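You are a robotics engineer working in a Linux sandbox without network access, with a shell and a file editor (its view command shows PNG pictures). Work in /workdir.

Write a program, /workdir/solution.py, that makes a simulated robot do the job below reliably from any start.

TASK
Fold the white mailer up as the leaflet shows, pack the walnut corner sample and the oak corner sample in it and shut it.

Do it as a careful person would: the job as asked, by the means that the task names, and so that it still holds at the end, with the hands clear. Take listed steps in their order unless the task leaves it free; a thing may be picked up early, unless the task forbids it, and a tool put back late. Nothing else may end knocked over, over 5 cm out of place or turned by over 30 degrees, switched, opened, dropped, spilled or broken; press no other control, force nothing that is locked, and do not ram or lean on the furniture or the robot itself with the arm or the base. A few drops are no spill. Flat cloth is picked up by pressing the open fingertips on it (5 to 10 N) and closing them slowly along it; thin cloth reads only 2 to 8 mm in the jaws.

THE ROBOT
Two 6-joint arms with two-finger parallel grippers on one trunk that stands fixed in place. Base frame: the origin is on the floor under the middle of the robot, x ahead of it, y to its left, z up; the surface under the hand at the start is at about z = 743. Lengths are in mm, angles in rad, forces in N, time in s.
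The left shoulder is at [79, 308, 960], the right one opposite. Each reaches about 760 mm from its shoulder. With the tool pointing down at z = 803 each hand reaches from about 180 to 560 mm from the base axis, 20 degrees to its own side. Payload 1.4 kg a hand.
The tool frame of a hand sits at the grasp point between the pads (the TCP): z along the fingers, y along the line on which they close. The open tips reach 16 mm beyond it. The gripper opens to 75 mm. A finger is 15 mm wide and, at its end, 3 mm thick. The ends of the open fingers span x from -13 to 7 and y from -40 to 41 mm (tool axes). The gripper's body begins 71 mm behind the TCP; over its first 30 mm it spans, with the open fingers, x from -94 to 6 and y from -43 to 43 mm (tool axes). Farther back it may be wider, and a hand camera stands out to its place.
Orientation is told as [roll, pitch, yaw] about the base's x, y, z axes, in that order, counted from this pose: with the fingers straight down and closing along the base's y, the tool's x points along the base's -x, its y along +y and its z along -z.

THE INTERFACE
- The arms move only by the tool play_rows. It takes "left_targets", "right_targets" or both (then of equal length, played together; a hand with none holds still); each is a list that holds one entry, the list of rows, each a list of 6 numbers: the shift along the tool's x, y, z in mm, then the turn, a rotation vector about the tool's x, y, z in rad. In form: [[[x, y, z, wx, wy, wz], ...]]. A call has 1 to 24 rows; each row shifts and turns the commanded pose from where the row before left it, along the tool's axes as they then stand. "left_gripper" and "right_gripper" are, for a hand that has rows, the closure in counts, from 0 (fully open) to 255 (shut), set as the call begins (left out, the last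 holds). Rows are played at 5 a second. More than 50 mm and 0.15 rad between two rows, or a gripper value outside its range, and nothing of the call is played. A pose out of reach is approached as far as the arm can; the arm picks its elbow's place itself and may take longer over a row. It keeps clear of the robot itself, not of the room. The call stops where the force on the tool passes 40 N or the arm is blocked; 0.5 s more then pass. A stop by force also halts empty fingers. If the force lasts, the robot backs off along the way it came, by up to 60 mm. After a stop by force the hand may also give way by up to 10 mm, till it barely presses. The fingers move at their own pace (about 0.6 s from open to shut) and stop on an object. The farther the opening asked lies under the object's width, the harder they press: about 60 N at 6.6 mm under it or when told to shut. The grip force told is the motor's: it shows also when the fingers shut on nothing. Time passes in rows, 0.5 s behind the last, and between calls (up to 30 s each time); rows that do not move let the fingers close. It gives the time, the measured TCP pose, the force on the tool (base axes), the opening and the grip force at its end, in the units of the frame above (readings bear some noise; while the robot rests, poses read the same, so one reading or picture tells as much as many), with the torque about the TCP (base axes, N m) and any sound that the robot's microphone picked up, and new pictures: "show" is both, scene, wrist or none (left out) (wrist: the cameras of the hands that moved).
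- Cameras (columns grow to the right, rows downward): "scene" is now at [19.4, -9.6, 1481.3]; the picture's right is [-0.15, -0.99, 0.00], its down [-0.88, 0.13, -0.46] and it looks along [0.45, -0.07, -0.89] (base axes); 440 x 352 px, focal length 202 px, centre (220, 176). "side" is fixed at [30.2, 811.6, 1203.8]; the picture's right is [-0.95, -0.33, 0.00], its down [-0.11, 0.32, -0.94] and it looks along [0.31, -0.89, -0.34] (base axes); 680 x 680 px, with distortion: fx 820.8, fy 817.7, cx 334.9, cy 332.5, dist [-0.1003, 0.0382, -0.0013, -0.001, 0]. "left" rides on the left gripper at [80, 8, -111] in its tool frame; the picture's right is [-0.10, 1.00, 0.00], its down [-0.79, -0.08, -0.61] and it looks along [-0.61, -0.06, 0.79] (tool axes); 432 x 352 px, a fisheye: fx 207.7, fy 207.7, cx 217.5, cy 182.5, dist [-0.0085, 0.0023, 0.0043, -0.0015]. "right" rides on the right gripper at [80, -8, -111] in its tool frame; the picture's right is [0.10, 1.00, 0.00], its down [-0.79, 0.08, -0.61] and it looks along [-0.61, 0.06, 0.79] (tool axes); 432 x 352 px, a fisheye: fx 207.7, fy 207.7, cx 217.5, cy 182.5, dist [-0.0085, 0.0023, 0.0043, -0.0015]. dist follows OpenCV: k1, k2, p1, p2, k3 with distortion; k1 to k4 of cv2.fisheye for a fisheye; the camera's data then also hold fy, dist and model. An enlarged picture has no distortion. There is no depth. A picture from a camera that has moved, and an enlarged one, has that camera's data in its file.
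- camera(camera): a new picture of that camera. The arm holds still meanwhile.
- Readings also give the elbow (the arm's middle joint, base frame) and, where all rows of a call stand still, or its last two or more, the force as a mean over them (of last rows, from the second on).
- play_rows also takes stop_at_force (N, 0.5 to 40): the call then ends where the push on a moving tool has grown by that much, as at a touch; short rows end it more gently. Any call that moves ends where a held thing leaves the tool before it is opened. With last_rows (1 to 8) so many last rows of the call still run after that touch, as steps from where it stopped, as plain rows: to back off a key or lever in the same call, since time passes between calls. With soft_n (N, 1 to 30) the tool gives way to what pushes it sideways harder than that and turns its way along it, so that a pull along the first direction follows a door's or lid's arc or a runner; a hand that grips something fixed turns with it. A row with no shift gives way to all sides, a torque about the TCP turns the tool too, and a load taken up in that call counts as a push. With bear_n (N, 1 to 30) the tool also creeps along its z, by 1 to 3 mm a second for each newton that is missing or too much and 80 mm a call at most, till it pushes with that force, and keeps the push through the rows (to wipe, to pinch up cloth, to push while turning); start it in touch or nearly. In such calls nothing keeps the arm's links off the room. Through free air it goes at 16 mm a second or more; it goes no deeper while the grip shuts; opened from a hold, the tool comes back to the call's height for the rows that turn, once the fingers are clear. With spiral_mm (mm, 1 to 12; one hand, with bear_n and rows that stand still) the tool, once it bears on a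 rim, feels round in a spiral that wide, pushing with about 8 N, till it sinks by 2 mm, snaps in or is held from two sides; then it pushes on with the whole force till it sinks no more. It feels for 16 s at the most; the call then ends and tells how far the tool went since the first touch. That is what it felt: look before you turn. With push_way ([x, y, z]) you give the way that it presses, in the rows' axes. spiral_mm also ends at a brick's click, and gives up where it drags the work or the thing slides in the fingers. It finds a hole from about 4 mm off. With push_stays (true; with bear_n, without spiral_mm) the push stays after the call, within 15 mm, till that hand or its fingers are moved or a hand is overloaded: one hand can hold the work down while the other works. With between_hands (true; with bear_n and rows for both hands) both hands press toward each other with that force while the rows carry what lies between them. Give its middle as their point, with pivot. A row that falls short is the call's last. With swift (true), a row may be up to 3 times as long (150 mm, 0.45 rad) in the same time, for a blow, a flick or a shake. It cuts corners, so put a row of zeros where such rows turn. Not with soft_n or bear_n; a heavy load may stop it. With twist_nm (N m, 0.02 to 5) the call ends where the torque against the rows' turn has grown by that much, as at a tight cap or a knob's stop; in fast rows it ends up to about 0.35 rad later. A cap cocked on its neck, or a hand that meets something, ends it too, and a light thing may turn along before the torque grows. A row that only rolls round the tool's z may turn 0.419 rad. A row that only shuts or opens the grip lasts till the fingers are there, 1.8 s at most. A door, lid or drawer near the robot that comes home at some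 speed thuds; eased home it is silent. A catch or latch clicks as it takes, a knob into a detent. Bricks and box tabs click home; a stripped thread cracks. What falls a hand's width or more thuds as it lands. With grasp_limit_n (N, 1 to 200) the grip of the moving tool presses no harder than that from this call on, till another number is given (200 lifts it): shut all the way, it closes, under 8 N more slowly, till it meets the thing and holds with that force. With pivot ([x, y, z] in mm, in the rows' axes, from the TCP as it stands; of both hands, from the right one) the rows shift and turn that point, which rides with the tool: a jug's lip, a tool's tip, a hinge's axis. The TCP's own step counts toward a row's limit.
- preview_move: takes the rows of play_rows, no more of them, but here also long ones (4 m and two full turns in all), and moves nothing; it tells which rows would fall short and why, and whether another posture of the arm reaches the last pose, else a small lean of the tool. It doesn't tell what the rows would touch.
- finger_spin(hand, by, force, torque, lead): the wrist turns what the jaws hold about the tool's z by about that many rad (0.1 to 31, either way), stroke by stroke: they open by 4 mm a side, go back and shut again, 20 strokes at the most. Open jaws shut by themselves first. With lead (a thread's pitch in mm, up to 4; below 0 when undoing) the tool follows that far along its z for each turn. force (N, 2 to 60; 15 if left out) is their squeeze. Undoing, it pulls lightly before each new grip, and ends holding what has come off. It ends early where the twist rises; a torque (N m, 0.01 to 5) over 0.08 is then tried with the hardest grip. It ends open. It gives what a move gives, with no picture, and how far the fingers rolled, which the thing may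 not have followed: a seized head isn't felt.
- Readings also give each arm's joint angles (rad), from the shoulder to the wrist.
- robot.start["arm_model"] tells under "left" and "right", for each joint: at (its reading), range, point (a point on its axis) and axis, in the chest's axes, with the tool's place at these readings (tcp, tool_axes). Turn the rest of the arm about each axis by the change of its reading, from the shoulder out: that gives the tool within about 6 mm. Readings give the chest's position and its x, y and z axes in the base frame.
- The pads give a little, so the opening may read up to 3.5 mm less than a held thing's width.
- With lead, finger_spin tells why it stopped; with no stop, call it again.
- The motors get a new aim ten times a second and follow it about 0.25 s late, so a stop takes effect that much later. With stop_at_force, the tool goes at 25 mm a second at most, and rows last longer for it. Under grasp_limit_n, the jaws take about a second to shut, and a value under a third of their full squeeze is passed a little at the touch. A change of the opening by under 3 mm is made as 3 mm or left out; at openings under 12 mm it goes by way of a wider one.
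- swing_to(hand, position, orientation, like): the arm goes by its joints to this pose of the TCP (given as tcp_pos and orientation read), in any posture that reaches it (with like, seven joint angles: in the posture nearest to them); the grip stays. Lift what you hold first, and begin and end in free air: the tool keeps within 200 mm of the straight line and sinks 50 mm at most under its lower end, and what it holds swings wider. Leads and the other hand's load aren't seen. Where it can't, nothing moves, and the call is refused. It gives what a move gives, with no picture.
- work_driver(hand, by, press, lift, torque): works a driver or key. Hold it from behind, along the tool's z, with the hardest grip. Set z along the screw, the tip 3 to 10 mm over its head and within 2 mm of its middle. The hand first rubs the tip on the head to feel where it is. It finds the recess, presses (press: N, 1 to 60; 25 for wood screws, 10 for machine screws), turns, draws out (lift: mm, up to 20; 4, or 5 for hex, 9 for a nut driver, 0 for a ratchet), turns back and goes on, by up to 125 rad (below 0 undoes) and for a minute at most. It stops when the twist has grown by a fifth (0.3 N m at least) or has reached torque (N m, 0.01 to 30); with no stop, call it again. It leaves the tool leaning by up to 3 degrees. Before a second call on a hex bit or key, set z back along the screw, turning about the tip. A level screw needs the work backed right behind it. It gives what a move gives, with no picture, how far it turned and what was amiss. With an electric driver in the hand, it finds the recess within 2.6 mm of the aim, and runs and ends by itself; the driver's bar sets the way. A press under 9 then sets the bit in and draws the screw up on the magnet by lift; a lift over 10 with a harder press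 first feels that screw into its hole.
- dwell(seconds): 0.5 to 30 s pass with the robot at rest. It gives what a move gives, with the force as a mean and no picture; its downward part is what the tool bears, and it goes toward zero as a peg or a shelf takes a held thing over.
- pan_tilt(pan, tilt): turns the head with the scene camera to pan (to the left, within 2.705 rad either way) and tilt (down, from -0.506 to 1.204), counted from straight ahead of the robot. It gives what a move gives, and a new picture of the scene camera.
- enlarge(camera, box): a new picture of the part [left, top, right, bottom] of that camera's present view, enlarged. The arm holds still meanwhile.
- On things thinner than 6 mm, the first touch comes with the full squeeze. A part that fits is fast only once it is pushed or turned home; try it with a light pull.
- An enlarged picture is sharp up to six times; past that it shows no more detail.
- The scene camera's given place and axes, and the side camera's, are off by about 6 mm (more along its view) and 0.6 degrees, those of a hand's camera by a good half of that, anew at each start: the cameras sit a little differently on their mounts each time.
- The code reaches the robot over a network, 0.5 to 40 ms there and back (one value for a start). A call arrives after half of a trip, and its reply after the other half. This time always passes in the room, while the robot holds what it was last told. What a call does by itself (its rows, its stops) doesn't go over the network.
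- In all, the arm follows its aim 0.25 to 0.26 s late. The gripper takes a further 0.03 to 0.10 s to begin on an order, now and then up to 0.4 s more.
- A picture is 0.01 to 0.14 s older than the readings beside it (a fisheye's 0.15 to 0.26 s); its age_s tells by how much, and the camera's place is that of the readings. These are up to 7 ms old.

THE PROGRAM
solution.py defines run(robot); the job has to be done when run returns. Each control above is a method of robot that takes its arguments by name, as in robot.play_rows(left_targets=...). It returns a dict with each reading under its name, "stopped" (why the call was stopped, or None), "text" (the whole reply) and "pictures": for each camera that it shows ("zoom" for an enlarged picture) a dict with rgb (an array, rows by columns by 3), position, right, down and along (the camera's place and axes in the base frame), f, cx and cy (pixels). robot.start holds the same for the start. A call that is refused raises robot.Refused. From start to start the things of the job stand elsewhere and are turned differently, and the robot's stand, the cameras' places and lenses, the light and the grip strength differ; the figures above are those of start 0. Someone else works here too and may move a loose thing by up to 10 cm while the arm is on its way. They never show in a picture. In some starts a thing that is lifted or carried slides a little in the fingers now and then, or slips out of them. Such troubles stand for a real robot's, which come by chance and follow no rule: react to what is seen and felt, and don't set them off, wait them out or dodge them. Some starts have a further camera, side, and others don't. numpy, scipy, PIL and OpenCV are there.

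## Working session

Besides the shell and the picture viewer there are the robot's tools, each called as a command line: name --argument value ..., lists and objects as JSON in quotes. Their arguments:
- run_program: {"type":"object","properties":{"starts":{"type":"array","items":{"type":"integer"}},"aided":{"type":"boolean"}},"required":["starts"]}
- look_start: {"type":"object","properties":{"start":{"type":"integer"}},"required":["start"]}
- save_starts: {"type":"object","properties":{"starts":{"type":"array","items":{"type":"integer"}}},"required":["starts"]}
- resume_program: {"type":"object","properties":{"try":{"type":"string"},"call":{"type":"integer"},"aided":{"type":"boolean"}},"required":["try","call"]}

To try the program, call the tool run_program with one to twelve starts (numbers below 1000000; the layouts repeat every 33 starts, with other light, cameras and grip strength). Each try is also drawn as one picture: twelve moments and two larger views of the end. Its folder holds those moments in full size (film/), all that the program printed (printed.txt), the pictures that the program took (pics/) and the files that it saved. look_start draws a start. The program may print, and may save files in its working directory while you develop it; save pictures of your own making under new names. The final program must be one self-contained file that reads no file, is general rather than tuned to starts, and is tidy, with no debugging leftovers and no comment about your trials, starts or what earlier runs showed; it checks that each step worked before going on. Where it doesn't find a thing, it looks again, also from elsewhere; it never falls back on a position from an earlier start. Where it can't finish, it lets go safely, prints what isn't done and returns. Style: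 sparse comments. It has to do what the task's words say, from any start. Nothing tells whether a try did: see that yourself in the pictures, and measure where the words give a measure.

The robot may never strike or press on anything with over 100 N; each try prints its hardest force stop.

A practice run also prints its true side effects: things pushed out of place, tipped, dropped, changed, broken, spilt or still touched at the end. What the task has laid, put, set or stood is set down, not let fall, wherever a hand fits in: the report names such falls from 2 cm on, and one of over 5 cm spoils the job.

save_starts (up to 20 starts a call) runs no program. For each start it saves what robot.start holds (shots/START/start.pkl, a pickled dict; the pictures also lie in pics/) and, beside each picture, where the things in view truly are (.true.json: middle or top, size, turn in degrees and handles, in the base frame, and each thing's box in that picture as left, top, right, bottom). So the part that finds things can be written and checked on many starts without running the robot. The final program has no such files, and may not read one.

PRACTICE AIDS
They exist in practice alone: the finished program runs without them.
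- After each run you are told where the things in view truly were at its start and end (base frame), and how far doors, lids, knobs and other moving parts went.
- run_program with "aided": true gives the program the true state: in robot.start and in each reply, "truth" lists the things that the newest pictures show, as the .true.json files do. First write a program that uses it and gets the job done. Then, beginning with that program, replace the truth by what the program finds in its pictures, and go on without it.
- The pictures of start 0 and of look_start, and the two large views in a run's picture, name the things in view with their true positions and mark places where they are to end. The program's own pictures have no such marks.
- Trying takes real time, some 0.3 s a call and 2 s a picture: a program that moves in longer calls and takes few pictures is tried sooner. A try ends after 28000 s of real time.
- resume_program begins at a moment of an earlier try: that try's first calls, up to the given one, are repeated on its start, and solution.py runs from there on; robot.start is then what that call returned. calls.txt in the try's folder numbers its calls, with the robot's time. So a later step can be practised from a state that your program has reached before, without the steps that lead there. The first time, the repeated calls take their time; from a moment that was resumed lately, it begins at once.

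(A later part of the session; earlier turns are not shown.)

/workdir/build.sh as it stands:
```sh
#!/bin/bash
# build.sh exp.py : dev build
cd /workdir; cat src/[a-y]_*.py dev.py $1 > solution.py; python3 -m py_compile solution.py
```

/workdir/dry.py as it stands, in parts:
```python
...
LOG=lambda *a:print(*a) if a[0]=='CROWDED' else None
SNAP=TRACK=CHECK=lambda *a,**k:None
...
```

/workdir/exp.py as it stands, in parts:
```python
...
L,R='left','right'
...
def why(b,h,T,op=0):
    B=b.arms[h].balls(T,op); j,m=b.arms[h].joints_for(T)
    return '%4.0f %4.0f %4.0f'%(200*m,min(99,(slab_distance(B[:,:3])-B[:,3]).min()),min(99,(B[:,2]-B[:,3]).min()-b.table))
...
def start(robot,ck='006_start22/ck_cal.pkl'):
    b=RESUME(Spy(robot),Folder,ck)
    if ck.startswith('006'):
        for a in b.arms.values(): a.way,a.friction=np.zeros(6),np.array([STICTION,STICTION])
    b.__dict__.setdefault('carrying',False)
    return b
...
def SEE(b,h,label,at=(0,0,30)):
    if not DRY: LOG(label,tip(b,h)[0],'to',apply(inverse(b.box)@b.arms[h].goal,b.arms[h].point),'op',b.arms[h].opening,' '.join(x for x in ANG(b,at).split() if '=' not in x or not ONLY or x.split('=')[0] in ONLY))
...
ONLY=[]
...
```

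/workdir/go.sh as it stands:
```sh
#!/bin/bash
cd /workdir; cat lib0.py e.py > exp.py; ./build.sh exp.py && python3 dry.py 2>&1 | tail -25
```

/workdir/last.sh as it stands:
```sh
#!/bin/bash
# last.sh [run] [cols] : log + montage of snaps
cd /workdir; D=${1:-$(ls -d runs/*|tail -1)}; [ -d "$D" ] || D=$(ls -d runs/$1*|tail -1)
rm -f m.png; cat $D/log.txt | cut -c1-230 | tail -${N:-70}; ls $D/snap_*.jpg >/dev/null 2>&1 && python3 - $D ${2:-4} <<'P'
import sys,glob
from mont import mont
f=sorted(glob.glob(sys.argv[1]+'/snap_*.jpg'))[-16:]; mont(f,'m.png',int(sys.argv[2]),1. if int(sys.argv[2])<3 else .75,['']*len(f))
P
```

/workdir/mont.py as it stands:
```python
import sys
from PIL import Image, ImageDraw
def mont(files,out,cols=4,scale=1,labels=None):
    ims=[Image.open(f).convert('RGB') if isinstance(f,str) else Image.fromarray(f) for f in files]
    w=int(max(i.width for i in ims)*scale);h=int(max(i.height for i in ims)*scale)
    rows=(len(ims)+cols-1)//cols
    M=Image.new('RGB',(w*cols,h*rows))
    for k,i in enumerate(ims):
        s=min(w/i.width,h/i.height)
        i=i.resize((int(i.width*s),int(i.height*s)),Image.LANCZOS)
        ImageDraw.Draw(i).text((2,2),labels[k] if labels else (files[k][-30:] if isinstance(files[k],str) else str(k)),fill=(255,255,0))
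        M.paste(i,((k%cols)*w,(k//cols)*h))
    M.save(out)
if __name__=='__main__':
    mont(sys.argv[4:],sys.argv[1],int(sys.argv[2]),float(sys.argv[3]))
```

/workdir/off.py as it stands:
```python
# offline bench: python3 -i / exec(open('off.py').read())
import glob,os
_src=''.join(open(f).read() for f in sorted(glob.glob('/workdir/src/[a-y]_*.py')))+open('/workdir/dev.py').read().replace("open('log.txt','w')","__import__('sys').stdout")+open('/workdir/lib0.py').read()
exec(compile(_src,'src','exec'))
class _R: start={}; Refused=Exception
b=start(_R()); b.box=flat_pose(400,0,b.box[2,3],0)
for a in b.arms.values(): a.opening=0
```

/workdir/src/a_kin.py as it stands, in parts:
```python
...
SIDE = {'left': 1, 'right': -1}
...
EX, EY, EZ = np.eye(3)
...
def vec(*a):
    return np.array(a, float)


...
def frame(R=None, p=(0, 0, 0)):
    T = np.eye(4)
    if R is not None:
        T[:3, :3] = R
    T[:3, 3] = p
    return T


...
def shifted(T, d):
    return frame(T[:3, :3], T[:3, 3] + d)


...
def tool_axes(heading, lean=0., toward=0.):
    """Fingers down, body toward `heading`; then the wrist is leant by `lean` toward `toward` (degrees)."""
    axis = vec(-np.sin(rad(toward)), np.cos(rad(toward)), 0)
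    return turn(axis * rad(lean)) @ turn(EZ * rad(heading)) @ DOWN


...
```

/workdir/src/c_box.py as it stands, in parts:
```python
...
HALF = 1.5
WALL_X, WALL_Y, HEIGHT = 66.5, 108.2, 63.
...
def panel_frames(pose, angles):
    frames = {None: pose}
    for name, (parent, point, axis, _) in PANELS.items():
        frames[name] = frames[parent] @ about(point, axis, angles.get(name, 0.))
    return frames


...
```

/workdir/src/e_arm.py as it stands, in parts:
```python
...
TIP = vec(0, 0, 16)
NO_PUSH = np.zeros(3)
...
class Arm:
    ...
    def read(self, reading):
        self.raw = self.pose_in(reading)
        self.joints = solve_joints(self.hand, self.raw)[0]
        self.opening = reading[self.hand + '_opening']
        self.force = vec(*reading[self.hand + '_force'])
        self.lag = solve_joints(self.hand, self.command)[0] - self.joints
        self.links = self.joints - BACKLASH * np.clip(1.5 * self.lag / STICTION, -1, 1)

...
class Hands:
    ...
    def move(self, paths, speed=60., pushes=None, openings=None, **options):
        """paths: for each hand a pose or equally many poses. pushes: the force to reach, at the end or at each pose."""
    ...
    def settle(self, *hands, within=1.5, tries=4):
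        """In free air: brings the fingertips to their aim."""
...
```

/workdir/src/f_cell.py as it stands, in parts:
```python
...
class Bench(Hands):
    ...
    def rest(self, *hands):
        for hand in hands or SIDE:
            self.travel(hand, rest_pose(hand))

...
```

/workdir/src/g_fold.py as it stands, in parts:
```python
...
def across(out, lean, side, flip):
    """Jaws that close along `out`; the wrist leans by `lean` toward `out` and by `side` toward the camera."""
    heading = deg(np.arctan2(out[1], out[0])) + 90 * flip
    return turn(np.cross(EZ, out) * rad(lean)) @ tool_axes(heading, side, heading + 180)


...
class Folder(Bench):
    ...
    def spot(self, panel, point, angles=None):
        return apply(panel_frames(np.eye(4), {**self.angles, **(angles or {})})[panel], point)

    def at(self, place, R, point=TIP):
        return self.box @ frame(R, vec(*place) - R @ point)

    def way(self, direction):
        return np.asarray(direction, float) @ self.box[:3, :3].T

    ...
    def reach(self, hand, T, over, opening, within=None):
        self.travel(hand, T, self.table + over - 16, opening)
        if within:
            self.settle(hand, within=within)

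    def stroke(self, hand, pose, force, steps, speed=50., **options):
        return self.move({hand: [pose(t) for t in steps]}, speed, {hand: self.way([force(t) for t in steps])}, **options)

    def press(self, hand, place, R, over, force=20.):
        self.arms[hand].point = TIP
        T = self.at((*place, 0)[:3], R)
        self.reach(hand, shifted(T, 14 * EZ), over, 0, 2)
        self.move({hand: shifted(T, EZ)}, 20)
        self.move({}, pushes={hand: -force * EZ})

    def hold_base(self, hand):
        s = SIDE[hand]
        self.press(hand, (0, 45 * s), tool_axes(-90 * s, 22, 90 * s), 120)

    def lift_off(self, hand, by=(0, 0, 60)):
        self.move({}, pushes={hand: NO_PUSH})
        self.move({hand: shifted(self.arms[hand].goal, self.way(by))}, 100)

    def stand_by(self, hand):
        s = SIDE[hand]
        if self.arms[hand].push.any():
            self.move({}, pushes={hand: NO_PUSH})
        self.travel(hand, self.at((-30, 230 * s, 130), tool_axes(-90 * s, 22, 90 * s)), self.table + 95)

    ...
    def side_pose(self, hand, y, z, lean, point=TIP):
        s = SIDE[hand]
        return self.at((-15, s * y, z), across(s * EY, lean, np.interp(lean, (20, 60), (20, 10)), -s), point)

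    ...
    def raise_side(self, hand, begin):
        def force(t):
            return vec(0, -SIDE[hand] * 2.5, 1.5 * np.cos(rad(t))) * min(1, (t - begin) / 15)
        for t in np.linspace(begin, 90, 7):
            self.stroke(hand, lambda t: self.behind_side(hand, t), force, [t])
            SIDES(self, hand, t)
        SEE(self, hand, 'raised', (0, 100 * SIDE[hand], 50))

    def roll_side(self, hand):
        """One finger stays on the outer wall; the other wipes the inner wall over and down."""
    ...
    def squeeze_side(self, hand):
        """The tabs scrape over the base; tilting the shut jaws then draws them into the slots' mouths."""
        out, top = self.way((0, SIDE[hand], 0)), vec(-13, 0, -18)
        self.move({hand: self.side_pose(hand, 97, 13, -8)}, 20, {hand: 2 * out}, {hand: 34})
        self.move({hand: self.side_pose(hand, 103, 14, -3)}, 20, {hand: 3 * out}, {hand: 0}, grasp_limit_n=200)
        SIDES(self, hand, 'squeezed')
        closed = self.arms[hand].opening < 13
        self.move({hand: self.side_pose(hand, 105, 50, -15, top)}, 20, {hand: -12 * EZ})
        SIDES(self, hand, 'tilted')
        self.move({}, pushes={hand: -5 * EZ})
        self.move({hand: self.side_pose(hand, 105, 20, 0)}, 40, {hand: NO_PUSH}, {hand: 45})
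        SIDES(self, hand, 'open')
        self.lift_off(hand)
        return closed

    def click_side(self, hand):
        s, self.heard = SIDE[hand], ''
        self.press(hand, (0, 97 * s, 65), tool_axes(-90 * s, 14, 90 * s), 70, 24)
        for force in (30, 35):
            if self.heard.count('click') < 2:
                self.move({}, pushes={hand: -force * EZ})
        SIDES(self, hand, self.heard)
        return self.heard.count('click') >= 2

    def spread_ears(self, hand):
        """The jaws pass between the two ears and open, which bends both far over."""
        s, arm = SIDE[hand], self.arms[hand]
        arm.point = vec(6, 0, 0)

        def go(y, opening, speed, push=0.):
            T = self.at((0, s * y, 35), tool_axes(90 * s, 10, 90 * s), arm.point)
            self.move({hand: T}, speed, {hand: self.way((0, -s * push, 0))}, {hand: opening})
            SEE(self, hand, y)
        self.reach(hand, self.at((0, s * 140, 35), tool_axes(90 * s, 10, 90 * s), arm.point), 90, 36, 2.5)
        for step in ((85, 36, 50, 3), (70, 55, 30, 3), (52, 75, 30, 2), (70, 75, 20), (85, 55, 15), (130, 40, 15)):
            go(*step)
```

```bash
cd /workdir && cat > e.py <<'E'
def run(robot):
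    b=start(robot,'063_start22/ck_281.pkl'); ONLY.extend('front back Router Rtop Rinner Rfe Rbe'.split())
    b.angles.update({'left outer':90,'left top':90,'left inner':90})
    LOG(b.squeeze_side(L), b.click_side(L))
    b.move({},pushes={R:-5*EZ}); b.lift_off(R,(0,0,40)); b.look()
    b.lift_off(L,(0,0,15)); b.press(L,(-10,101,65),tool_axes(90,35,90),80,20)
    b.spread_ears(R); b.lift_off(R); b.lift_off(L,(0,0,20)); b.look()
    b.press(L,(-5,55),across(EY,14,8,-1),95,24)
    b.arms[R].point=TIP; b.reach(R,b.side_pose(R,255,5,62),90,0,2); b.look()
    b.raise_side(R,0); b.look(); SNAP(b,'1raised','scene')
    b.roll_side(R); SNAP(b,'1rolled','scene')
    b.angles.update({'right outer':90,'right top':90,'right inner':90})
    LOG(b.squeeze_side(R)); b.stand_by(L)
    LOG(b.click_side(R))
    b.lift_off(R); b.rest(); b.look(); SNAP(b,'done','scene')
E
./go.sh
```

```text
CROWDED left 192.2164272935242 ['run', 'press', 'reach']
dry ok
```

resume_program --try "063_start22" --call 281 --aided true

```text
start 22: the program crashed; ended at 566 s after 127 calls; force stops 0; side effects: sample mailer flap is still touched; picture: runs/080_start22/film.png
truly, at the start (base frame, mm): white mailer middle [394.0, 32.0, 758.0], turned -81.0 degrees; walnut corner sample middle [514.0, 326.0, 766.0], turned -88.0 degrees; white mailer inside top [398.0, 32.0, 759.0], turned -81.0 degrees; oak corner sample middle [520.0, -260.0, 766.0], turned -50.0 degrees; white mailer left front ear middle [277.0, 150.0, 758.0], turned to -0.0 degrees (shut 90.0, open 0.0); white mailer left outer wall middle [372.0, 170.0, 758.0], turned to 0.0 degrees (shut 90.0, open 0.0); white mailer left wall top middle [366.0, 204.0, 758.0], turned to -0.0 degrees (shut 90.0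, open 0.0); white mailer left inner wall middle [361.0, 238.0, 758.0], turned to -0.0 degrees (shut 90.0, open 0.0); white mailer front wall middle [297.0, 16.0, 758.0], turned to 0.0 degrees (shut 90.0, open 0.0); white mailer left back ear middle [468.0, 180.0, 758.0], turned to 0.0 degrees (shut 90.0, open 0.0); white mailer back wall middle [491.0, 47.0, 758.0], turned to 0.0 degrees (shut 90.0, open 0.0); white mailer right front ear middle [320.0, -117.0, 758.0], turned to -0.0 degrees (shut 90.0, open 0.0); white mailer left lid wing middle [568.0, 182.0, 758.0], turned to 0.0 degrees (shut 90.0, open 0.0); white mailer right outer wall middle [416.0, -106.0, 758.0], turned to 0.0 degrees (shut 90.0, open 0.0); white mailer lid middle [586.0, 63.0, 758.0], turned to -0.0 degrees (shut 90.0, open 0.0); packing work board middle [523.0, -49.0, 752.0], turned -81.0 degrees
truly, at the end (base frame, mm): white mailer middle [399.0, 29.0, 763.0], turned -84.0 degrees; walnut corner sample middle [514.0, 326.0, 766.0], turned -88.0 degrees; white mailer inside top [403.0, 29.0, 764.0], turned -84.0 degrees; oak corner sample middle [522.0, -250.0, 766.0], turned -53.0 degrees; white mailer right wall top middle [415.0, -75.0, 826.0], turned to 79.9 degrees (shut 90.0, open 0.0); white mailer right back ear middle [449.0, -71.0, 791.0], turned to 89.6 degrees (shut 90.0, open 0.0); white mailer right inner wall middle [412.0, -72.0, 796.0], turned to 99.4 degrees (shut 90.0, open 0.0); white mailer right outer wall middle [413.0, -79.0, 794.0], turned to 89.6 degrees (shut 90.0, open 0.0); white mailer right lid wing middle [491.0, -83.0, 887.0], turned to 1.1 degrees (shut 90.0, open 0.0); white mailer right front ear middle [376.0, -79.0, 796.0], turned to 89.6 degrees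 (shut 90.0, open 0.0); white mailer lid middle [478.0, 37.0, 885.0], turned to -1.3 degrees (shut 90.0, open 0.0); white mailer back wall middle [468.0, 36.0, 789.0], turned to 88.8 degrees (shut 90.0, open 0.0); packing work board middle [523.0, -49.0, 752.0], turned -81.0 degrees; white mailer front wall middle [335.0, 22.0, 799.0], turned to 89.1 degrees (shut 90.0, open 0.0); white mailer left wall top middle [393.0, 134.0, 825.0], turned to 92.9 degrees (shut 90.0, open 0.0); white mailer left lid wing middle [462.0, 157.0, 887.0], turned to 9.1 degrees (shut 90.0, open 0.0)
truly, parts that move: white mailer left front ear turns from 90 (shut) to 0 (open) degrees: -0 at the start, -0 to 90 on the way, 89.6 at the end; white mailer left outer wall turns from 90 (shut) to 0 (open) degrees: 0 at the start, 0 to 90.5 on the way, 89.6 at the end; white mailer left wall top turns from 90 (shut) to 0 (open) degrees: -0 at the start, -0 to 98 on the way, 92.9 at the end; white mailer left inner wall turns from 90 (shut) to 0 (open) degrees: -0 at the start, -0 to 111.4 on the way, 86.5 at the end; white mailer front wall turns from 90 (shut) to 0 (open) degrees: 0 at the start, 0 to 91.3 on the way, 89.1 at the end; white mailer left back ear turns from 90 (shut) to 0 (open) degrees: 0 at the start, 0 to 90 on the way, 89.6 at the end; white mailer back wall turns from 90 (shut) to 0 (open) degrees: 0 at the start, 0 to 88.8 on the way, 88.8 at the end; white mailer right front ear turns from 90 (shut) to 0 (open) degrees: -0 at the start, -0 to 141.8 on the way, 89.6 at the end
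Traceback (most recent call last):
  File "solution.py", line 1218, in run
    LOG(b.click_side(R))
        ~~~~~~~~~~~~^^^
  File "solution.py", line 1025, in click_side
    self.press(hand, (0, 97 * s, 65), tool_axes(-90 * s, 14, 90 * s), 70, 24)
    ~~~~~~~~~~^^^^^^^^^^^^^^^^^^^^^^^^^^^^^^^^^^^^^^^^^^^^^^^^^^^^^^^^^^^^^^^
  File "solution.py", line 823, in press
    self.move({}, pushes={hand: -force * EZ})
    ~~~~~~~~~^^^^^^^^^^^^^^^^^^^^^^^^^^^^^^^^
  File "solution.py", line 607, in move
    return self.send(poses, openings, **options)
           ~~~~~~~~~^^^^^^^^^^^^^^^^^^^^^^^^^^^^
  File "solution.py", line 579, in send
    raise Trouble('a move was cut short')
<run_path>.Trouble: a move was cut short
```

```bash
cd /workdir && N=50 ./last.sh
```

```text
[284] squeezed [ 4. -5. -1.] [-15.1 106.   15.3] lean -3 8.7 90.4 68.6 111.4 (393,24,7) t0 
[286] tilted [-8. 15. 15.] [-16.8 107.7  13.4] lean -10 14.1 90.5 79.2 101.1 (393,24,7) t0 
[287] TEXT heard: click, click
[289] open [ 5. -5. -2.] [-17.4 101.7  22.6] lean 1 45.2 89.6 79.7 99.5 (393,24,7) t0 
[300]  [ 1. -1. 32.] [-7.  97.3 53.5] lean 14 0.0 89.6 94.9 85.5 (393,24,7) t0 
[300] True False
[305] look  (393,24,7) t0 back=88 front=91 Lbe=90 Lfe=90 Linner=86 Lwing=10 Louter=90 Ltop=95 lid=-4 Rbe=71 Rfe=76
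[320] TEXT the right forearm leant on something, up to 7 N
[321] 85 [  6.2 -88.3  35.3] to [ -0. -85.  35.] op 35.7 (393,24,7) t0 back=88 Rbe=117 Rfe=111 Rinner=15 Rtop=1
[322] TEXT the right forearm leant on something, up to 8 N
[323] 70 [ 12.1 -74.8  39.3] to [ -0. -70.  35.] op 54.3 (393,24,7) t0 back=88 Rbe=145 Rfe=125 Rtop=1
[324] TEXT the right forearm leant on something, up to 10 N
[325] 52 [ 12.8 -65.9  43. ] to [ -0. -52.  35.] op 74.1 (395,25,8) t0 back=86 front=90 Rbe=159 Rfe=139 Rtop=1
[326] TEXT the right forearm leant on something, up to 10 N
[327] 70 [ 11.5 -68.   41.4] to [ -0. -70.  35.] op 74.5 (395,25,8) t0 back=87 front=90 Rbe=156 Rfe=142 Rtop=1
[329] 85 [  7.  -83.6  36.9] to [ -0. -85.  35.] op 54.3 (395,25,8) t0 back=88 front=90 Rbe=127 Rfe=123 Rtop=1
[331] 130 [   3.3 -130.7   33.4] to [  -0. -130.   35.] op 40.3 (395,25,8) t0 Rbe=86 Rfe=77 Rinner=15 Rtop=1
[337] look  (395,25,8) t0 Lbe=90 Lfe=90 Linner=86 Lwing=10 Louter=90 Ltop=94 Rbe=86 Rfe=77 Rinner=15 Rwing=1 Rtop=1
[337] CROWDED left 320.86 ['run', 'press', 'reach']
[339] TEXT the left forearm leant on something, up to 5 N
[352] look  (395,26,8) t0 back=85 front=90 Lbe=90 Lfe=90 Linner=86 Lwing=9 Louter=90 Ltop=93 lid=-9 Rinner=15 Router=1 Rtop=1
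[354] 0.0 [ 5. -5. -3.] [ -17.9 -202.8    3.4] lean 60 0.0 4.9 3.6 21.2 (395,26,8) t0 
[356] 15.0 [ 4. -8. -4.] [ -16.9 -162.2    8.9] lean 64 0.0 17.3 5.9 23.6 (396,26,8) t0 
[358] 30.0 [-5.  1.  5.] [ -16.5 -158.1   20. ] lean 72 0.0 26.3 2.6 16.9 (396,26,8) t0 
[360] 45.0 [-0. -4.  4.] [ -17.2 -151.5   28.5] lean 77 0.0 36.7 1.3 16.9 (396,26,8) t0 
[362] 60.0 [ 5. -5. -7.] [ -21.  -138.6   35.9] lean 77 0.0 53.4 1.2 16.8 (396,26,8) t0 
[364] 75.0 [ 5. -5. -6.] [ -21.  -127.4   42.3] lean 76 0.0 68.8 1.2 16.8 (396,26,8) t0 
[366] 90.0 [ 5. -4. -6.] [ -21.1 -113.1   45.7] lean 76 0.0 86.7 1.2 16.8 (396,26,8) t0 
[367] raised [ -21.1 -113.1   45.7] to [ -15.  -111.2   54. ] op 0.0 (396,26,8) t0 back=85 front=87 Rbe=89 Rfe=89 Rinner=17 Router=87 Rtop=1
[369] look  (396,26,8) t0 back=85 front=87 Lbe=90 Lfe=90 Linner=86 Louter=90 Ltop=93 Rbe=89 Rfe=89 Rinner=17 Router=87 Rtop=1
[370] SNAP 1raised
[374] [3, 18, 17, 36] 51 0.3 [ -21.6 -109.9   49.8] to [ -15.  -106.4   61.1] op 50.9 (396,26,8) t0 back=85 front=87 Rbe=90 Rfe=90 Rinner=18 Router=90 Rtop=5
[376] [15, 30, 17, 34] 51 0.6 [ -15.2 -102.7   55.8] to [ -15.  -102.6   58.4] op 50.9 (396,26,8) t0 back=85 front=87 Rbe=91 Rfe=90 Rinner=33 Router=90 Rtop=15
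[378] [35, 38, 17, 30] 50 2.1 [-15.1 -98.   49.2] to [-15.  -99.1  52.5] op 51.3 (396,26,8) t0 back=85 front=87 Rbe=90 Rfe=90 Rinner=34 Router=90 Rtop=42
[380] [60, 40, 16, 26] 46 2.2 [-15.1 -97.9  38.1] to [-15.  -98.   45.6] op 44.8 (396,26,8) t0 back=85 front=87 Rbe=90 Rfe=90 Rinner=34 Router=90 Rtop=80
[382] [80, 35, 15, 23] 43 5.8 [-15.  -98.6  33.4] to [-15.  -98.5  41.2] op 42.9 (396,26,8) t0 back=85 front=87 Rbe=90 Rfe=90 Rinner=31 Router=90 Rtop=92
[384] [95, 28, 15, 22] 40 8.2 [-14.5 -99.3  33.7] to [-15.  -98.9  38.9] op 41.4 (396,26,8) t0 back=85 front=87 Rbe=90 Rfe=90 Rinner=31 Router=90 Rtop=94
[386] [95, 40, 28, 24] 35 3.2 [-16.9 -94.6  30. ] to [-15.  -95.2  33.9] op 36.1 (396,26,8) t0 back=85 front=87 Rbe=90 Rfe=90 Rinner=44 Router=90 Rtop=94
[388] [92, 58, 50, 14] 35 1.7 [-15.4 -92.6  11.7] to [-15.  -92.5  17.2] op 35.7 (396,26,8) t0 back=85 front=87 Rbe=90 Rfe=90 Rinner=59 Router=90 Rtop=93
[389] SNAP 1rolled
[390] STOPPED stopped in row 2 (right hand): the held thing left the tool; the comma [-0.5, 1.1, 6.0] [-0.4, -0.2, 1.0]
[393] squeezed [ 5.  4. -3.] [ -15.7 -106.    12.7] lean -3 8.7 90.4 67.6 112.4 (396,26,8) t0 
[395] tilted [ -7. -16.  14.] [ -16.9 -107.7    9.9] lean -10 14.1 90.5 79.1 101.3 (396,26,8) t0 
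[396] TEXT heard: click, click
[398] open [ 6.  5. -3.] [ -14.2 -102.8   23.1] lean 0 45.2 89.6 79.9 99.4 (396,26,8) t0 
[400] True
[408] STOPPED stopped in row 3 (right hand): the arm was blocked (forearm on somethi [0.1, -1.0, -0.3] [1.2, 0.1, 0.4]
[408] TEXT the right forearm leant on something, up to 18 N
```

```bash
cd /workdir
python3 - <<'E'
import re
p='/workdir/src/g_fold.py'; s=open(p).read()
s=s.replace("self.press(hand, (0, 97 * s, 65), tool_axes(-90 * s, 14, 90 * s), 70, 24)\n        for force in (30, 35):\n            if self.heard.count('click') < 2:\n                self.move({}, pushes={hand: -force * EZ})\n","self.press(hand, (0, 99 * s, 65), tool_axes(-90 * s, 18, 155 * s), 70, 24)\n")
s=s.replace("s, self.heard = SIDE[hand], ''\n","s = SIDE[hand]\n")
s=s.replace("        out, top = self.way((0, SIDE[hand], 0)), vec(-13, 0, -18)\n","        out, top, self.heard = self.way((0, SIDE[hand], 0)), vec(-13, 0, -18), ''\n")
open(p,'w').write(s)
E
cat > e.py <<'E'
def run(robot):
    b=start(robot,'080_start22/ck_389.pkl')
    b.angles.update({'right outer':90,'right top':90,'right inner':90})
    LOG(b.squeeze_side(R)); b.stand_by(L)
    LOG(b.click_side(R))
    b.lift_off(R); b.rest(); b.look(); SNAP(b,'done','scene');SNAP(b,'done','side')
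E
./go.sh
```

```text
dry ok
```

resume_program --try "080_start22" --call 389 --aided true

```text
start 22: the program ran to its end; ended at 581 s after 31 calls; force stops 0; side effects: none; picture: runs/081_start22/film.png
truly, at the start (base frame, mm): white mailer middle [394.0, 32.0, 758.0], turned -81.0 degrees; walnut corner sample middle [514.0, 326.0, 766.0], turned -88.0 degrees; white mailer inside top [398.0, 32.0, 759.0], turned -81.0 degrees; oak corner sample middle [520.0, -260.0, 766.0], turned -50.0 degrees; white mailer left front ear middle [277.0, 150.0, 758.0], turned to -0.0 degrees (shut 90.0, open 0.0); white mailer left outer wall middle [372.0, 170.0, 758.0], turned to 0.0 degrees (shut 90.0, open 0.0); white mailer left wall top middle [366.0, 204.0, 758.0], turned to -0.0 degrees (shut 90.0, open 0.0); white mailer left inner wall middle [361.0, 238.0, 758.0], turned to -0.0 degrees (shut 90.0, open 0.0); white mailer front wall middle [297.0, 16.0, 758.0], turned to 0.0 degrees (shut 90.0, open 0.0); white mailer left back ear middle [468.0, 180.0, 758.0], turned to 0.0 degrees (shut 90.0, open 0.0); white mailer back wall middle [491.0, 47.0, 758.0], turned to 0.0 degrees (shut 90.0, open 0.0); white mailer right front ear middle [320.0, -117.0, 758.0], turned to -0.0 degrees (shut 90.0, open 0.0); white mailer left lid wing middle [568.0, 182.0, 758.0], turned to 0.0 degrees (shut 90.0, open 0.0); white mailer right outer wall middle [416.0, -106.0, 758.0], turned to 0.0 degrees (shut 90.0, open 0.0); white mailer lid middle [586.0, 63.0, 758.0], turned to -0.0 degrees (shut 90.0, open 0.0); packing work board middle [523.0, -49.0, 752.0], turned -81.0 degrees
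truly, at the end (base frame, mm): white mailer middle [399.0, 29.0, 758.0], turned -84.0 degrees; walnut corner sample middle [514.0, 326.0, 766.0], turned -88.0 degrees; white mailer inside top [403.0, 29.0, 759.0], turned -84.0 degrees; oak corner sample middle [522.0, -250.0, 766.0], turned -53.0 degrees; white mailer left lid wing middle [452.0, 155.0, 888.0], turned to 9.1 degrees (shut 90.0, open 0.0); white mailer left wall top middle [388.0, 133.0, 821.0], turned to 92.9 degrees (shut 90.0, open 0.0); white mailer left front ear middle [351.0, 129.0, 789.0], turned to 89.6 degrees (shut 90.0, open 0.0); white mailer left outer wall middle [387.0, 137.0, 790.0], turned to 89.6 degrees (shut 90.0, open 0.0); white mailer left inner wall middle [388.0, 130.0, 790.0], turned to 86.5 degrees (shut 90.0, open 0.0); white mailer right wall top middle [410.0, -76.0, 821.0], turned to 83.9 degrees (shut 90.0, open 0.0); white mailer right front ear middle [373.0, -80.0, 789.0], turned to 89.6 degrees (shut 90.0, open 0.0); shirt mount middle [257.0, 686.0, 755.0], turned -78.0 degrees; white mailer right lid wing middle [481.0, -84.0, 887.0], turned to 1.1 degrees (shut 90.0, open 0.0); white mailer right outer wall middle [410.0, -79.0, 790.0], turned to 89.6 degrees (shut 90.0, open 0.0); white mailer right inner wall middle [409.0, -72.0, 791.0], turned to 95.4 degrees (shut 90.0, open 0.0); white mailer tuck flap middle [472.0, 37.0, 979.0], turned to 0.5 degrees (shut 90.0, open 0.0)
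truly, parts that move: white mailer left front ear turns from 90 (shut) to 0 (open) degrees: -0 at the start, -0 to 90 on the way, 89.6 at the end; white mailer left outer wall turns from 90 (shut) to 0 (open) degrees: 0 at the start, 0 to 90.5 on the way, 89.6 at the end; white mailer left wall top turns from 90 (shut) to 0 (open) degrees: -0 at the start, -0 to 98 on the way, 92.9 at the end; white mailer left inner wall turns from 90 (shut) to 0 (open) degrees: -0 at the start, -0 to 111.4 on the way, 86.5 at the end; white mailer front wall turns from 90 (shut) to 0 (open) degrees: 0 at the start, 0 to 91.3 on the way, 89.2 at the end; white mailer left back ear turns from 90 (shut) to 0 (open) degrees: 0 at the start, 0 to 90 on the way, 89.6 at the end; white mailer back wall turns from 90 (shut) to 0 (open) degrees: 0 at the start, 0 to 89.1 on the way, 89.1 at the end; white mailer right front ear turns from 90 (shut) to 0 (open) degrees: -0 at the start, -0 to 141.8 on the way, 89.6 at the end
```

```bash
cd /workdir && N=12 ./last.sh
```

```text
[390] STOPPED stopped in row 2 (right hand): the held thing left the tool; the comma [0.0, 1.2, 5.8] [0.3, 0.6, 0.7]
[393] squeezed [ 5.  6. -4.] [ -15.3 -106.1   12.7] lean -3 8.7 90.4 68.0 112.0 (396,26,8) t0 
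[394] TEXT heard: click, click
[395] tilted [ -8. -16.  13.] [ -17.  -107.6   10.1] lean -10 14.1 90.5 79.5 100.9 (396,26,8) t0 
[398] open [ 5.  5. -2.] [ -14.9 -103.9   23.4] lean 0 45.2 89.6 79.9 99.4 (396,26,8) t0 
[400] True
[412] heard: click, click [-0. -2. 24.] [  -6.7 -102.6   55.7] lean 7 0.0 89.6 83.9 95.5 (399,29,6) t0 
[412] True
[418] look  (399,29,6) t0 Lbe=90 Lfe=90 Linner=86 Lwing=9 Louter=90 Ltop=93 Rfe=90 Rinner=95 Rwing=1 Router=90 Rtop=84
[419] SNAP done [399.0, 29.0, 758.0] 6.0 tilt 0 Lbe=90 Lfe=90 Linner=86 Lwing=9 Louter=90 Ltop=93 Rfe=90 Rinner=95 Rwing=1 Router=90 Rtop=84
[420] SNAP done [399.0, 29.0, 758.0] 6.0 tilt 0 Lbe=90 Lfe=90 Linner=86 Lwing=9 Louter=90 Ltop=93 Rfe=90 Rinner=95 Rwing=1 Router=90 Rtop=84
```

View /workdir/m.png

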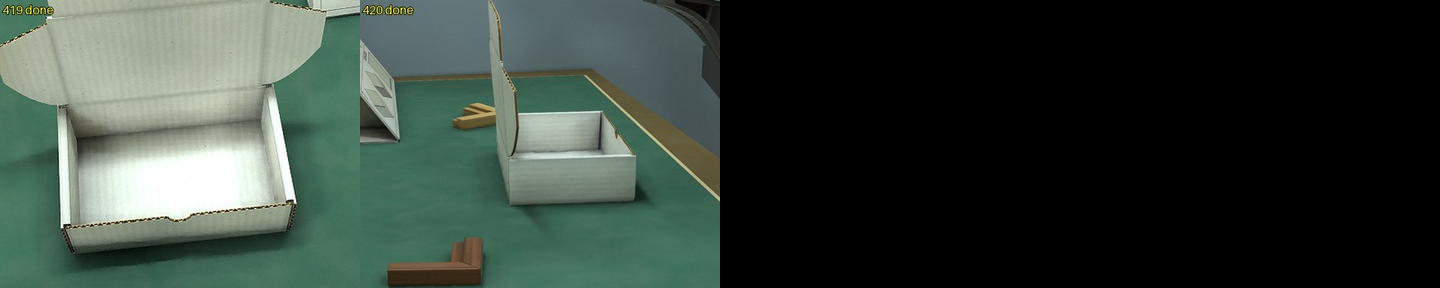

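```bash
cd /workdir
cat >> src/g_fold.py <<'E'
    def bend_flap(self, hand, panel, point, R, peak):
        """With one finger behind the lid, the other sweeps a flap of the lid forward and round toward it."""
        arm = self.arms[hand]
        front = -np.sign(R[0, 1])

        def pose(t, opening, off=0.):
            arm.point = vec(3, front * opening / 2, 16)
            return self.at(self.spot(panel, (*point, -HALF - off), {panel: t}), R, arm.point)

        def force(t):
            return panel_frames(np.eye(4), {**self.angles, panel: t})[panel][:3, 2] * (3.5 if panel == 'tuck' else 2.2)

        begin = self.angles.get(panel, 0)
        self.reach(hand, shifted(pose(begin, 50, 14), self.way(-50 * R[:, 2])), 0, 50)
        self.move({hand: pose(begin, 50, 14)}, 80)
        self.settle(hand, within=3)
        for t in (45, 90, 110):
            self.stroke(hand, lambda t: pose(t, 50), force, np.linspace(begin, t, 4)[1:])
            begin = t
            SEE(self, hand, t, (50, 0, 130))
        for t in np.linspace(110, peak, 4)[1:]:
            opening = max(0, WALL_X + HALF - self.spot(panel, (*point, -HALF), {panel: t})[0])
            self.move({hand: pose(t, opening)}, 30, {hand: self.way(force(t) * (0, 1, 1))}, {hand: opening})
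            SEE(self, hand, t, (50, 0, 130))
        return pose

    def free_flap(self, hand, pose, peak):
        for t, opening in ((150, 24), (130, 36), (110, 50), (90, 50), (70, 50)):
            if t < peak:
                self.move({hand: pose(t, opening)}, 20, {hand: NO_PUSH}, {hand: opening})
                SEE(self, hand, t, (50, 0, 130))
        self.move({hand: self.arms[hand].goal @ frame(None, (0, 0, -50))}, 80)
E
python3 - <<'E'
p='/workdir/src/g_fold.py'; s=open(p).read()
s=s.replace("            go(*step)\n\n\n    def bend","            go(*step)\n\n    def bend")
open(p,'w').write(s+'\n\n')
E
cat > e.py <<'E'
def run(robot):
    b=start(robot,'081_start22/ck_420.pkl'); ONLY.extend('back lid tuck Rwing Lwing'.split())
    b.press(L,(-10,99,65),tool_axes(90,35,120),80,20)
    pr=b.bend_flap(R,'right wing',(182,-139),tool_axes(-90,55,-90),175); SNAP(b,'Rwing','scene',(30,0,110))
    b.lift_off(L)
    pl=b.bend_flap(L,'left wing',(182,139),tool_axes(90,55,90),175); SNAP(b,'Lwing','scene',(30,0,110))
    b.free_flap(L,pl,175); SNAP(b,'Lwing','scene',(30,0,110))
    pt=b.bend_flap(L,'tuck',(301,20),tool_axes(-90,20,90),140); SNAP(b,'tuck','side',(30,0,110))
    b.free_flap(L,pt,140); b.free_flap(R,pr,175); b.rest(); b.look()
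    SNAP(b,'done','scene',(30,0,110));SNAP(b,'done','side',(30,0,110))
E
./go.sh
```

```text
CROWDED left 92278.51386640043 ['run', 'bend_flap', 'reach']
TIGHT ['run:1242', 'bend_flap:1055', 'reach:811', 'travel:666'] left joint -89 slab 205 board 322 gap 132 [-25.  53.  14. 101. -15.  57.] [115.  34. 282.]
TIGHT ['run:1242', 'bend_flap:1056'] left joint -56 slab 194 board 305 gap 93 [-27.  58.  14.  96. -15.  56.] [115.  17. 235.]
TIGHT ['run:1242', 'bend_flap:1059', 'stroke:816'] left joint -36 slab 195 board 306 gap 86 [-29.  56.  14.  97. -15.  53.] [ 80.  17. 231.]
TIGHT ['run:1242', 'bend_flap:1059', 'stroke:816'] left joint 0 slab 213 board 300 gap 69 [-30.  48.  31.  88. -15.  53.] [ 71.  17. 225.]
TIGHT ['run:1243', 'free_flap:1073'] left joint -30 slab 214 board 333 gap 76 [-29.  48.  22.  96. -15.  54.] [ 60.  34. 258.]
TIGHT ['run:1243', 'rest:712', 'travel:666'] left joint -30 slab 214 board 333 gap 186 [-29.  48.  22.  96. -15.  54.] [ 60.  34. 258.]
dry ok
```

```bash
cd /workdir && cat > q.py <<'E'
exec(open('off.py').read())
b.angles.update({'back':90,'front':90})
for hd,ln,tw in ((-90,60,90),(-90,70,90),(-80,60,100),(-70,60,110),(90,45,90),(90,48,110),(-90,60,110),(-90,45,135)):
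    Rm=tool_axes(hd,ln,tw); print(hd,ln,tw,[why(b,L,b.at(p,Rm),50) for p in ((107,60,260),(107,30,234),(60,30,200),(50,30,160))])
E
python3 q.py
```

```text
-90 60 90 ['  44   99   99', '  63   99   99', ' 120   99   99', ' 121   99   99']
-90 70 90 ['  77   99   99', '  84   99   99', '  87   99   99', '  88   99   99']
-80 60 100 ['  95   99   99', ' 110   99   99', ' 143   99   99', ' 144   99   99']
-70 60 110 [' 133   99   99', ' 145   99   99', ' 173   99   99', ' 175   99   99']
90 45 90 ['  48   99   99', '  31   99   99', '  23   99   99', '  22   99   99']
90 48 110 ['  20   99   99', '   4   99   99', '  -3   99   99', '  -4   99   99']
-90 60 110 [' 149   99   99', ' 161   99   99', ' 177   99   99', ' 179   99   99']
-90 45 135 [' 133   99   99', ' 139   99   99', ' 199   99   99', ' 214   99   99']
```

```bash
cd /workdir && sed -i 's/(301,20),tool_axes(-90,20,90)/(301,35),tool_axes(-88,62,95)/' e.py && ./go.sh
```

```text
dry ok
```

resume_program --try "081_start22" --call 420 --aided true

```text
start 22: the program ran to its end; ended at 682 s after 110 calls; force stops 0; side effects: none; picture: runs/082_start22/film.png
truly, at the start (base frame, mm): white mailer middle [394.0, 32.0, 758.0], turned -81.0 degrees; walnut corner sample middle [514.0, 326.0, 766.0], turned -88.0 degrees; white mailer inside top [398.0, 32.0, 759.0], turned -81.0 degrees; oak corner sample middle [520.0, -260.0, 766.0], turned -50.0 degrees; white mailer left front ear middle [277.0, 150.0, 758.0], turned to -0.0 degrees (shut 90.0, open 0.0); white mailer left outer wall middle [372.0, 170.0, 758.0], turned to 0.0 degrees (shut 90.0, open 0.0); white mailer left wall top middle [366.0, 204.0, 758.0], turned to -0.0 degrees (shut 90.0, open 0.0); white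 mailer left inner wall middle [361.0, 238.0, 758.0], turned to -0.0 degrees (shut 90.0, open 0.0); white mailer front wall middle [297.0, 16.0, 758.0], turned to 0.0 degrees (shut 90.0, open 0.0); white mailer left back ear middle [468.0, 180.0, 758.0], turned to 0.0 degrees (shut 90.0, open 0.0); white mailer back wall middle [491.0, 47.0, 758.0], turned to 0.0 degrees (shut 90.0, open 0.0); white mailer right front ear middle [320.0, -117.0, 758.0], turned to -0.0 degrees (shut 90.0, open 0.0); white mailer left lid wing middle [568.0, 182.0, 758.0], turned to 0.0 degrees (shut 90.0, open 0.0); white mailer right outer wall middle [416.0, -106.0, 758.0], turned to 0.0 degrees (shut 90.0, open 0.0); white mailer lid middle [586.0, 63.0, 758.0], turned to -0.0 degrees (shut 90.0, open 0.0); packing work board middle [523.0, -49.0, 752.0], turned -81.0 degrees
truly, at the end (base frame, mm): white mailer middle [403.0, 49.0, 758.0], turned -79.0 degrees; walnut corner sample middle [514.0, 326.0, 766.0], turned -88.0 degrees; white mailer inside top [407.0, 50.0, 759.0], turned -79.0 degrees; oak corner sample middle [522.0, -250.0, 766.0], turned -53.0 degrees; white mailer left lid wing middle [422.0, 157.0, 886.0], turned to 76.9 degrees (shut 90.0, open 0.0); white mailer left wall top middle [383.0, 153.0, 821.0], turned to 92.7 degrees (shut 90.0, open 0.0); white mailer left front ear middle [347.0, 146.0, 788.0], turned to 89.6 degrees (shut 90.0, open 0.0); white mailer left outer wall middle [382.0, 156.0, 790.0], turned to 89.6 degrees (shut 90.0, open 0.0); white mailer left inner wall middle [384.0, 149.0, 790.0], turned to 86.6 degrees (shut 90.0, open 0.0); white mailer left back ear middle [418.0, 160.0, 788.0], turned to 89.6 degrees (shut 90.0, open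 0.0); white mailer tuck flap middle [449.0, 58.0, 976.0], turned to 23.2 degrees (shut 90.0, open 0.0); shirt mount middle [257.0, 686.0, 755.0], turned -78.0 degrees; white mailer lid middle [464.0, 61.0, 886.0], turned to 1.6 degrees (shut 90.0, open 0.0); white mailer right front ear middle [387.0, -61.0, 788.0], turned to 89.6 degrees (shut 90.0, open 0.0); white mailer right wall top middle [423.0, -54.0, 821.0], turned to 83.9 degrees (shut 90.0, open 0.0); white mailer front wall middle [337.0, 37.0, 789.0], turned to 89.4 degrees (shut 90.0, open 0.0)
truly, parts that move: white mailer left front ear turns from 90 (shut) to 0 (open) degrees: -0 at the start, -0 to 90.1 on the way, 89.6 at the end; white mailer left outer wall turns from 90 (shut) to 0 (open) degrees: 0 at the start, 0 to 90.4 on the way, 89.6 at the end; white mailer left wall top turns from 90 (shut) to 0 (open) degrees: -0 at the start, -0 to 92.9 on the way, 92.7 at the end; white mailer left inner wall turns from 90 (shut) to 0 (open) degrees: -0 at the start, -0 to 86.6 on the way, 86.6 at the end; white mailer front wall turns from 90 (shut) to 0 (open) degrees: 0 at the start, 0 to 89.4 on the way, 89.4 at the end; white mailer left back ear turns from 90 (shut) to 0 (open) degrees: 0 at the start, 0 to 90.1 on the way, 89.6 at the end; white mailer back wall turns from 90 (shut) to 0 (open) degrees: 0 at the start, 0 to 91.2 on the way, 91.2 at the end; white mailer right front ear turns from 90 (shut) to 0 (open) degrees: -0 at the start, -0 to 90 on the way, 89.6 at the end
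```

```bash
cd /workdir && N=50 ./last.sh
```

```text
[436] 45 [  44.9 -133.   117.5] to [  41.1 -127.8  116.6] op 50.2 (400,26,6) t1 Lwing=9 lid=7 Rwing=26
[438] 90 [ 28.1 -99.9 119.9] to [ 27.7 -98.5 117.2] op 50.2 (400,26,6) t2 Lwing=9 lid=2 Rwing=88
[440] 110 [ 28.9 -83.7 120.4] to [ 29.7 -84.  117.1] op 50.2 (400,26,6) t2 Lwing=9 lid=-1 Rwing=112
[442] 131.67 [ 38.9 -73.1 119.7] to [ 37.3 -70.2 116.8] op 30.4 (400,26,6) t2 back=90 Lwing=9 lid=-1 Rwing=132
[444] 153.33 [ 51.2 -63.9 120.5] to [ 49.5 -60.1 116.3] op 17.1 (400,26,6) t2 back=90 Lwing=9 lid=-1 Rwing=158
[446] 175.0 [ 64.5 -62.4 121.1] to [ 64.5 -55.3 115.7] op 6.8 (401,26,6) t2 back=90 Lwing=9 Rwing=172
[447] SNAP Rwing [401.0, 26.0, 762.0] 6.0 tilt 2 back=90 Lbe=90 Lfe=90 Linner=86 Lwing=9 Louter=90 Ltop=93 Rinner=95 Rwing=172 Router=90 Rtop=84
[459] 45 [ 41.1 131.  111.1] to [ 41.1 127.8 116.6] op 50.2 (397,37,6) t1 back=90 Lwing=52 Rwing=172
[461] 90 [ 24.8 100.2 112.7] to [ 27.7  98.5 117.2] op 50.2 (397,37,6) t1 back=90 Lwing=104 Rwing=172
[463] 110 [ 27.9  86.9 110.6] to [ 29.7  84.  117.1] op 50.2 (397,38,5) t1 back=90 Lwing=122 Rwing=172
[465] 131.67 [ 39.9  76.2 110. ] to [ 37.3  70.2 116.8] op 30.4 (398,38,5) t1 back=90 Lwing=142 Rwing=172
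[467] 153.33 [ 50.7  65.5 108.1] to [ 49.5  60.1 116.3] op 18.6 (397,38,5) t1 back=90 Lwing=161 Rwing=172
[469] 175.0 [ 63.8  63.1 108. ] to [ 64.5  55.3 115.7] op 8.4 (399,36,5) t1 back=90 Lwing=172 Rwing=172
[470] SNAP Lwing [399.0, 36.0, 760.0] 5.0 tilt 1 back=90 Lbe=90 Linner=87 Lwing=172 Louter=90 Ltop=93 Rinner=96 Rwing=172 Router=90 Rtop=84
[472] 150 [ 47.3  64.5 105.8] to [ 47.4  61.4 116.4] op 24.3 (399,39,5) t1 back=90 Lwing=154 lid=-1 Rwing=172
[474] 130 [ 31.7  71.2 105.9] to [ 36.6  71.2 116.8] op 35.7 (396,43,5) t1 back=90 Lwing=139 lid=-1 Rwing=172
[476] 110 [ 23.6  84.4 107.8] to [ 29.7  84.  117.1] op 50.2 (399,46,4) t1 back=90 Lwing=116 lid=-1 Rwing=172
[478] 90 [ 19.5  93.8 111. ] to [ 27.7  98.5 117.2] op 50.5 (395,51,4) t0 back=90 Lwing=111 lid=-1 Rwing=172
[480] 70 [ 21.1 102.8 113.3] to [ 30.8 112.8 117.1] op 50.9 (396,57,4) t0 back=90 Lwing=107 lid=-1 Rwing=172
[482] SNAP Lwing [391.0, 81.0, 782.0] 3.0 tilt 5 back=90 Lbe=90 Lfe=90 Linner=87 Lwing=85 Louter=90 Ltop=93 lid=-1 Rinner=96 Rwing=172 Router=90 Rtop=84
[483] STOPPED stopped in row 1 (left hand): the held thing left the tool; the comman [-0.6, 0.0, -0.6] [0.9, -0.2, 0.2]
[493] 45 [ 50.4  35.3 230.5] to [ 45.6  35.  224.3] op 49.4 (408,46,5) t0 back=91 Lwing=77 lid=6 Rwing=172 tuck
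[495] 90 [ 42.5  34.1 215. ] to [ 31.   35.  195.6] op 49.8 (408,46,5) t0 back=91 Lwing=77 lid=6 Rwing=172 tuck
[497] 110 [ 51.4  31.2 205. ] to [ 32.4  35.  181.1] op 49.8 (407,46,5) t0 back=91 Lwing=77 lid=6 Rwing=172 tuck
[499] 120.0 [ 56.8  32.3 200.5] to [ 35.   35.  174.2] op 32.3 (407,46,5) t0 back=91 Lwing=77 lid=5 Rwing=172 tuck
[501] 130.0 [ 60.6  30.6 196.4] to [ 38.7  35.  167.9] op 28.9 (407,46,5) t0 back=91 Lwing=77 lid=5 Rwing=172 tuck
[503] 140.0 [ 63.9  30.2 193.2] to [ 43.5  35.  162.4] op 24.7 (407,46,5) t0 back=91 Lwing=77 lid=5 Rwing=172 tuck
[504] SNAP tuck [407.0, 46.0, 758.0] 5.0 tilt 0 back=91 front=89 Lwing=77 Ltop=93 lid=5 Rfe=90 Rinner=96 Rwing=172 Router=90 Rtop=84 tuck flap=46
[506] 130 [ 60.3  30.8 194.6] to [ 38.7  35.  167.9] op 35.3 (406,46,6) t0 back=91 Lwing=77 lid=6 Rwing=172 tuck
[508] 110 [ 53.   31.9 197.1] to [ 32.4  35.  181.1] op 49.8 (403,46,7) t0 back=91 Lwing=77 lid=7 Rwing=172 tuck
[510] 90 [ 48.7  35.1 205.7] to [ 31.   35.  195.6] op 49.8 (402,46,7) t0 back=91 Lwing=77 lid=5 Rwing=172 tuck
[512] 70 [ 44.8  34.7 216.6] to [ 34.7  35.  209.8] op 50.2 (401,47,7) t0 back=91 Lwing=77 lid=4 Rwing=172 tuck
[515] 150 [ 48.5 -61.8 114. ] to [ 47.4 -61.4 116.4] op 24.3 (402,47,9) t0 back=91 Lwing=77 lid=4 Rwing=133 tuck
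[517] 130 [ 38.4 -71.4 115. ] to [ 36.6 -71.2 116.8] op 35.3 (402,48,10) t0 back=91 Lwing=77 lid=4 Rwing=104 tuck
[519] 110 [ 32.9 -84.5 117.3] to [ 29.7 -84.  117.1] op 50.5 (402,48,10) t0 back=91 Lwing=77 lid=4 Rwing=104 tuck
[521] 90 [ 31.  -98.4 117. ] to [ 27.7 -98.5 117.2] op 50.5 (402,48,10) t0 back=91 Lwing=77 lid=4 Rwing=104 tuck
[523] 70 [  33.6 -111.9  117.5] to [  30.8 -112.8  117.1] op 50.5 (402,48,10) t0 back=91 Lwing=77 lid=4 Rwing=104 tuck
[528] look  (403,49,11) t0 front=89 Lbe=90 Lfe=90 Linner=87 Lwing=77 Louter=90 Ltop=93 lid=2 Rfe=90 Rtop=84 tuck flap=23
[529] SNAP done [403.0, 49.0, 758.0] 11.0 tilt 0 front=89 Lbe=90 Lfe=90 Linner=87 Lwing=77 Louter=90 Ltop=93 lid=2 Rfe=90 Rtop=84 tuck flap=23
[530] SNAP done [403.0, 49.0, 758.0] 11.0 tilt 0 front=89 Lbe=90 Lfe=90 Linner=87 Lwing=77 Louter=90 Ltop=93 lid=2 Rfe=90 Rtop=84 tuck flap=23
```

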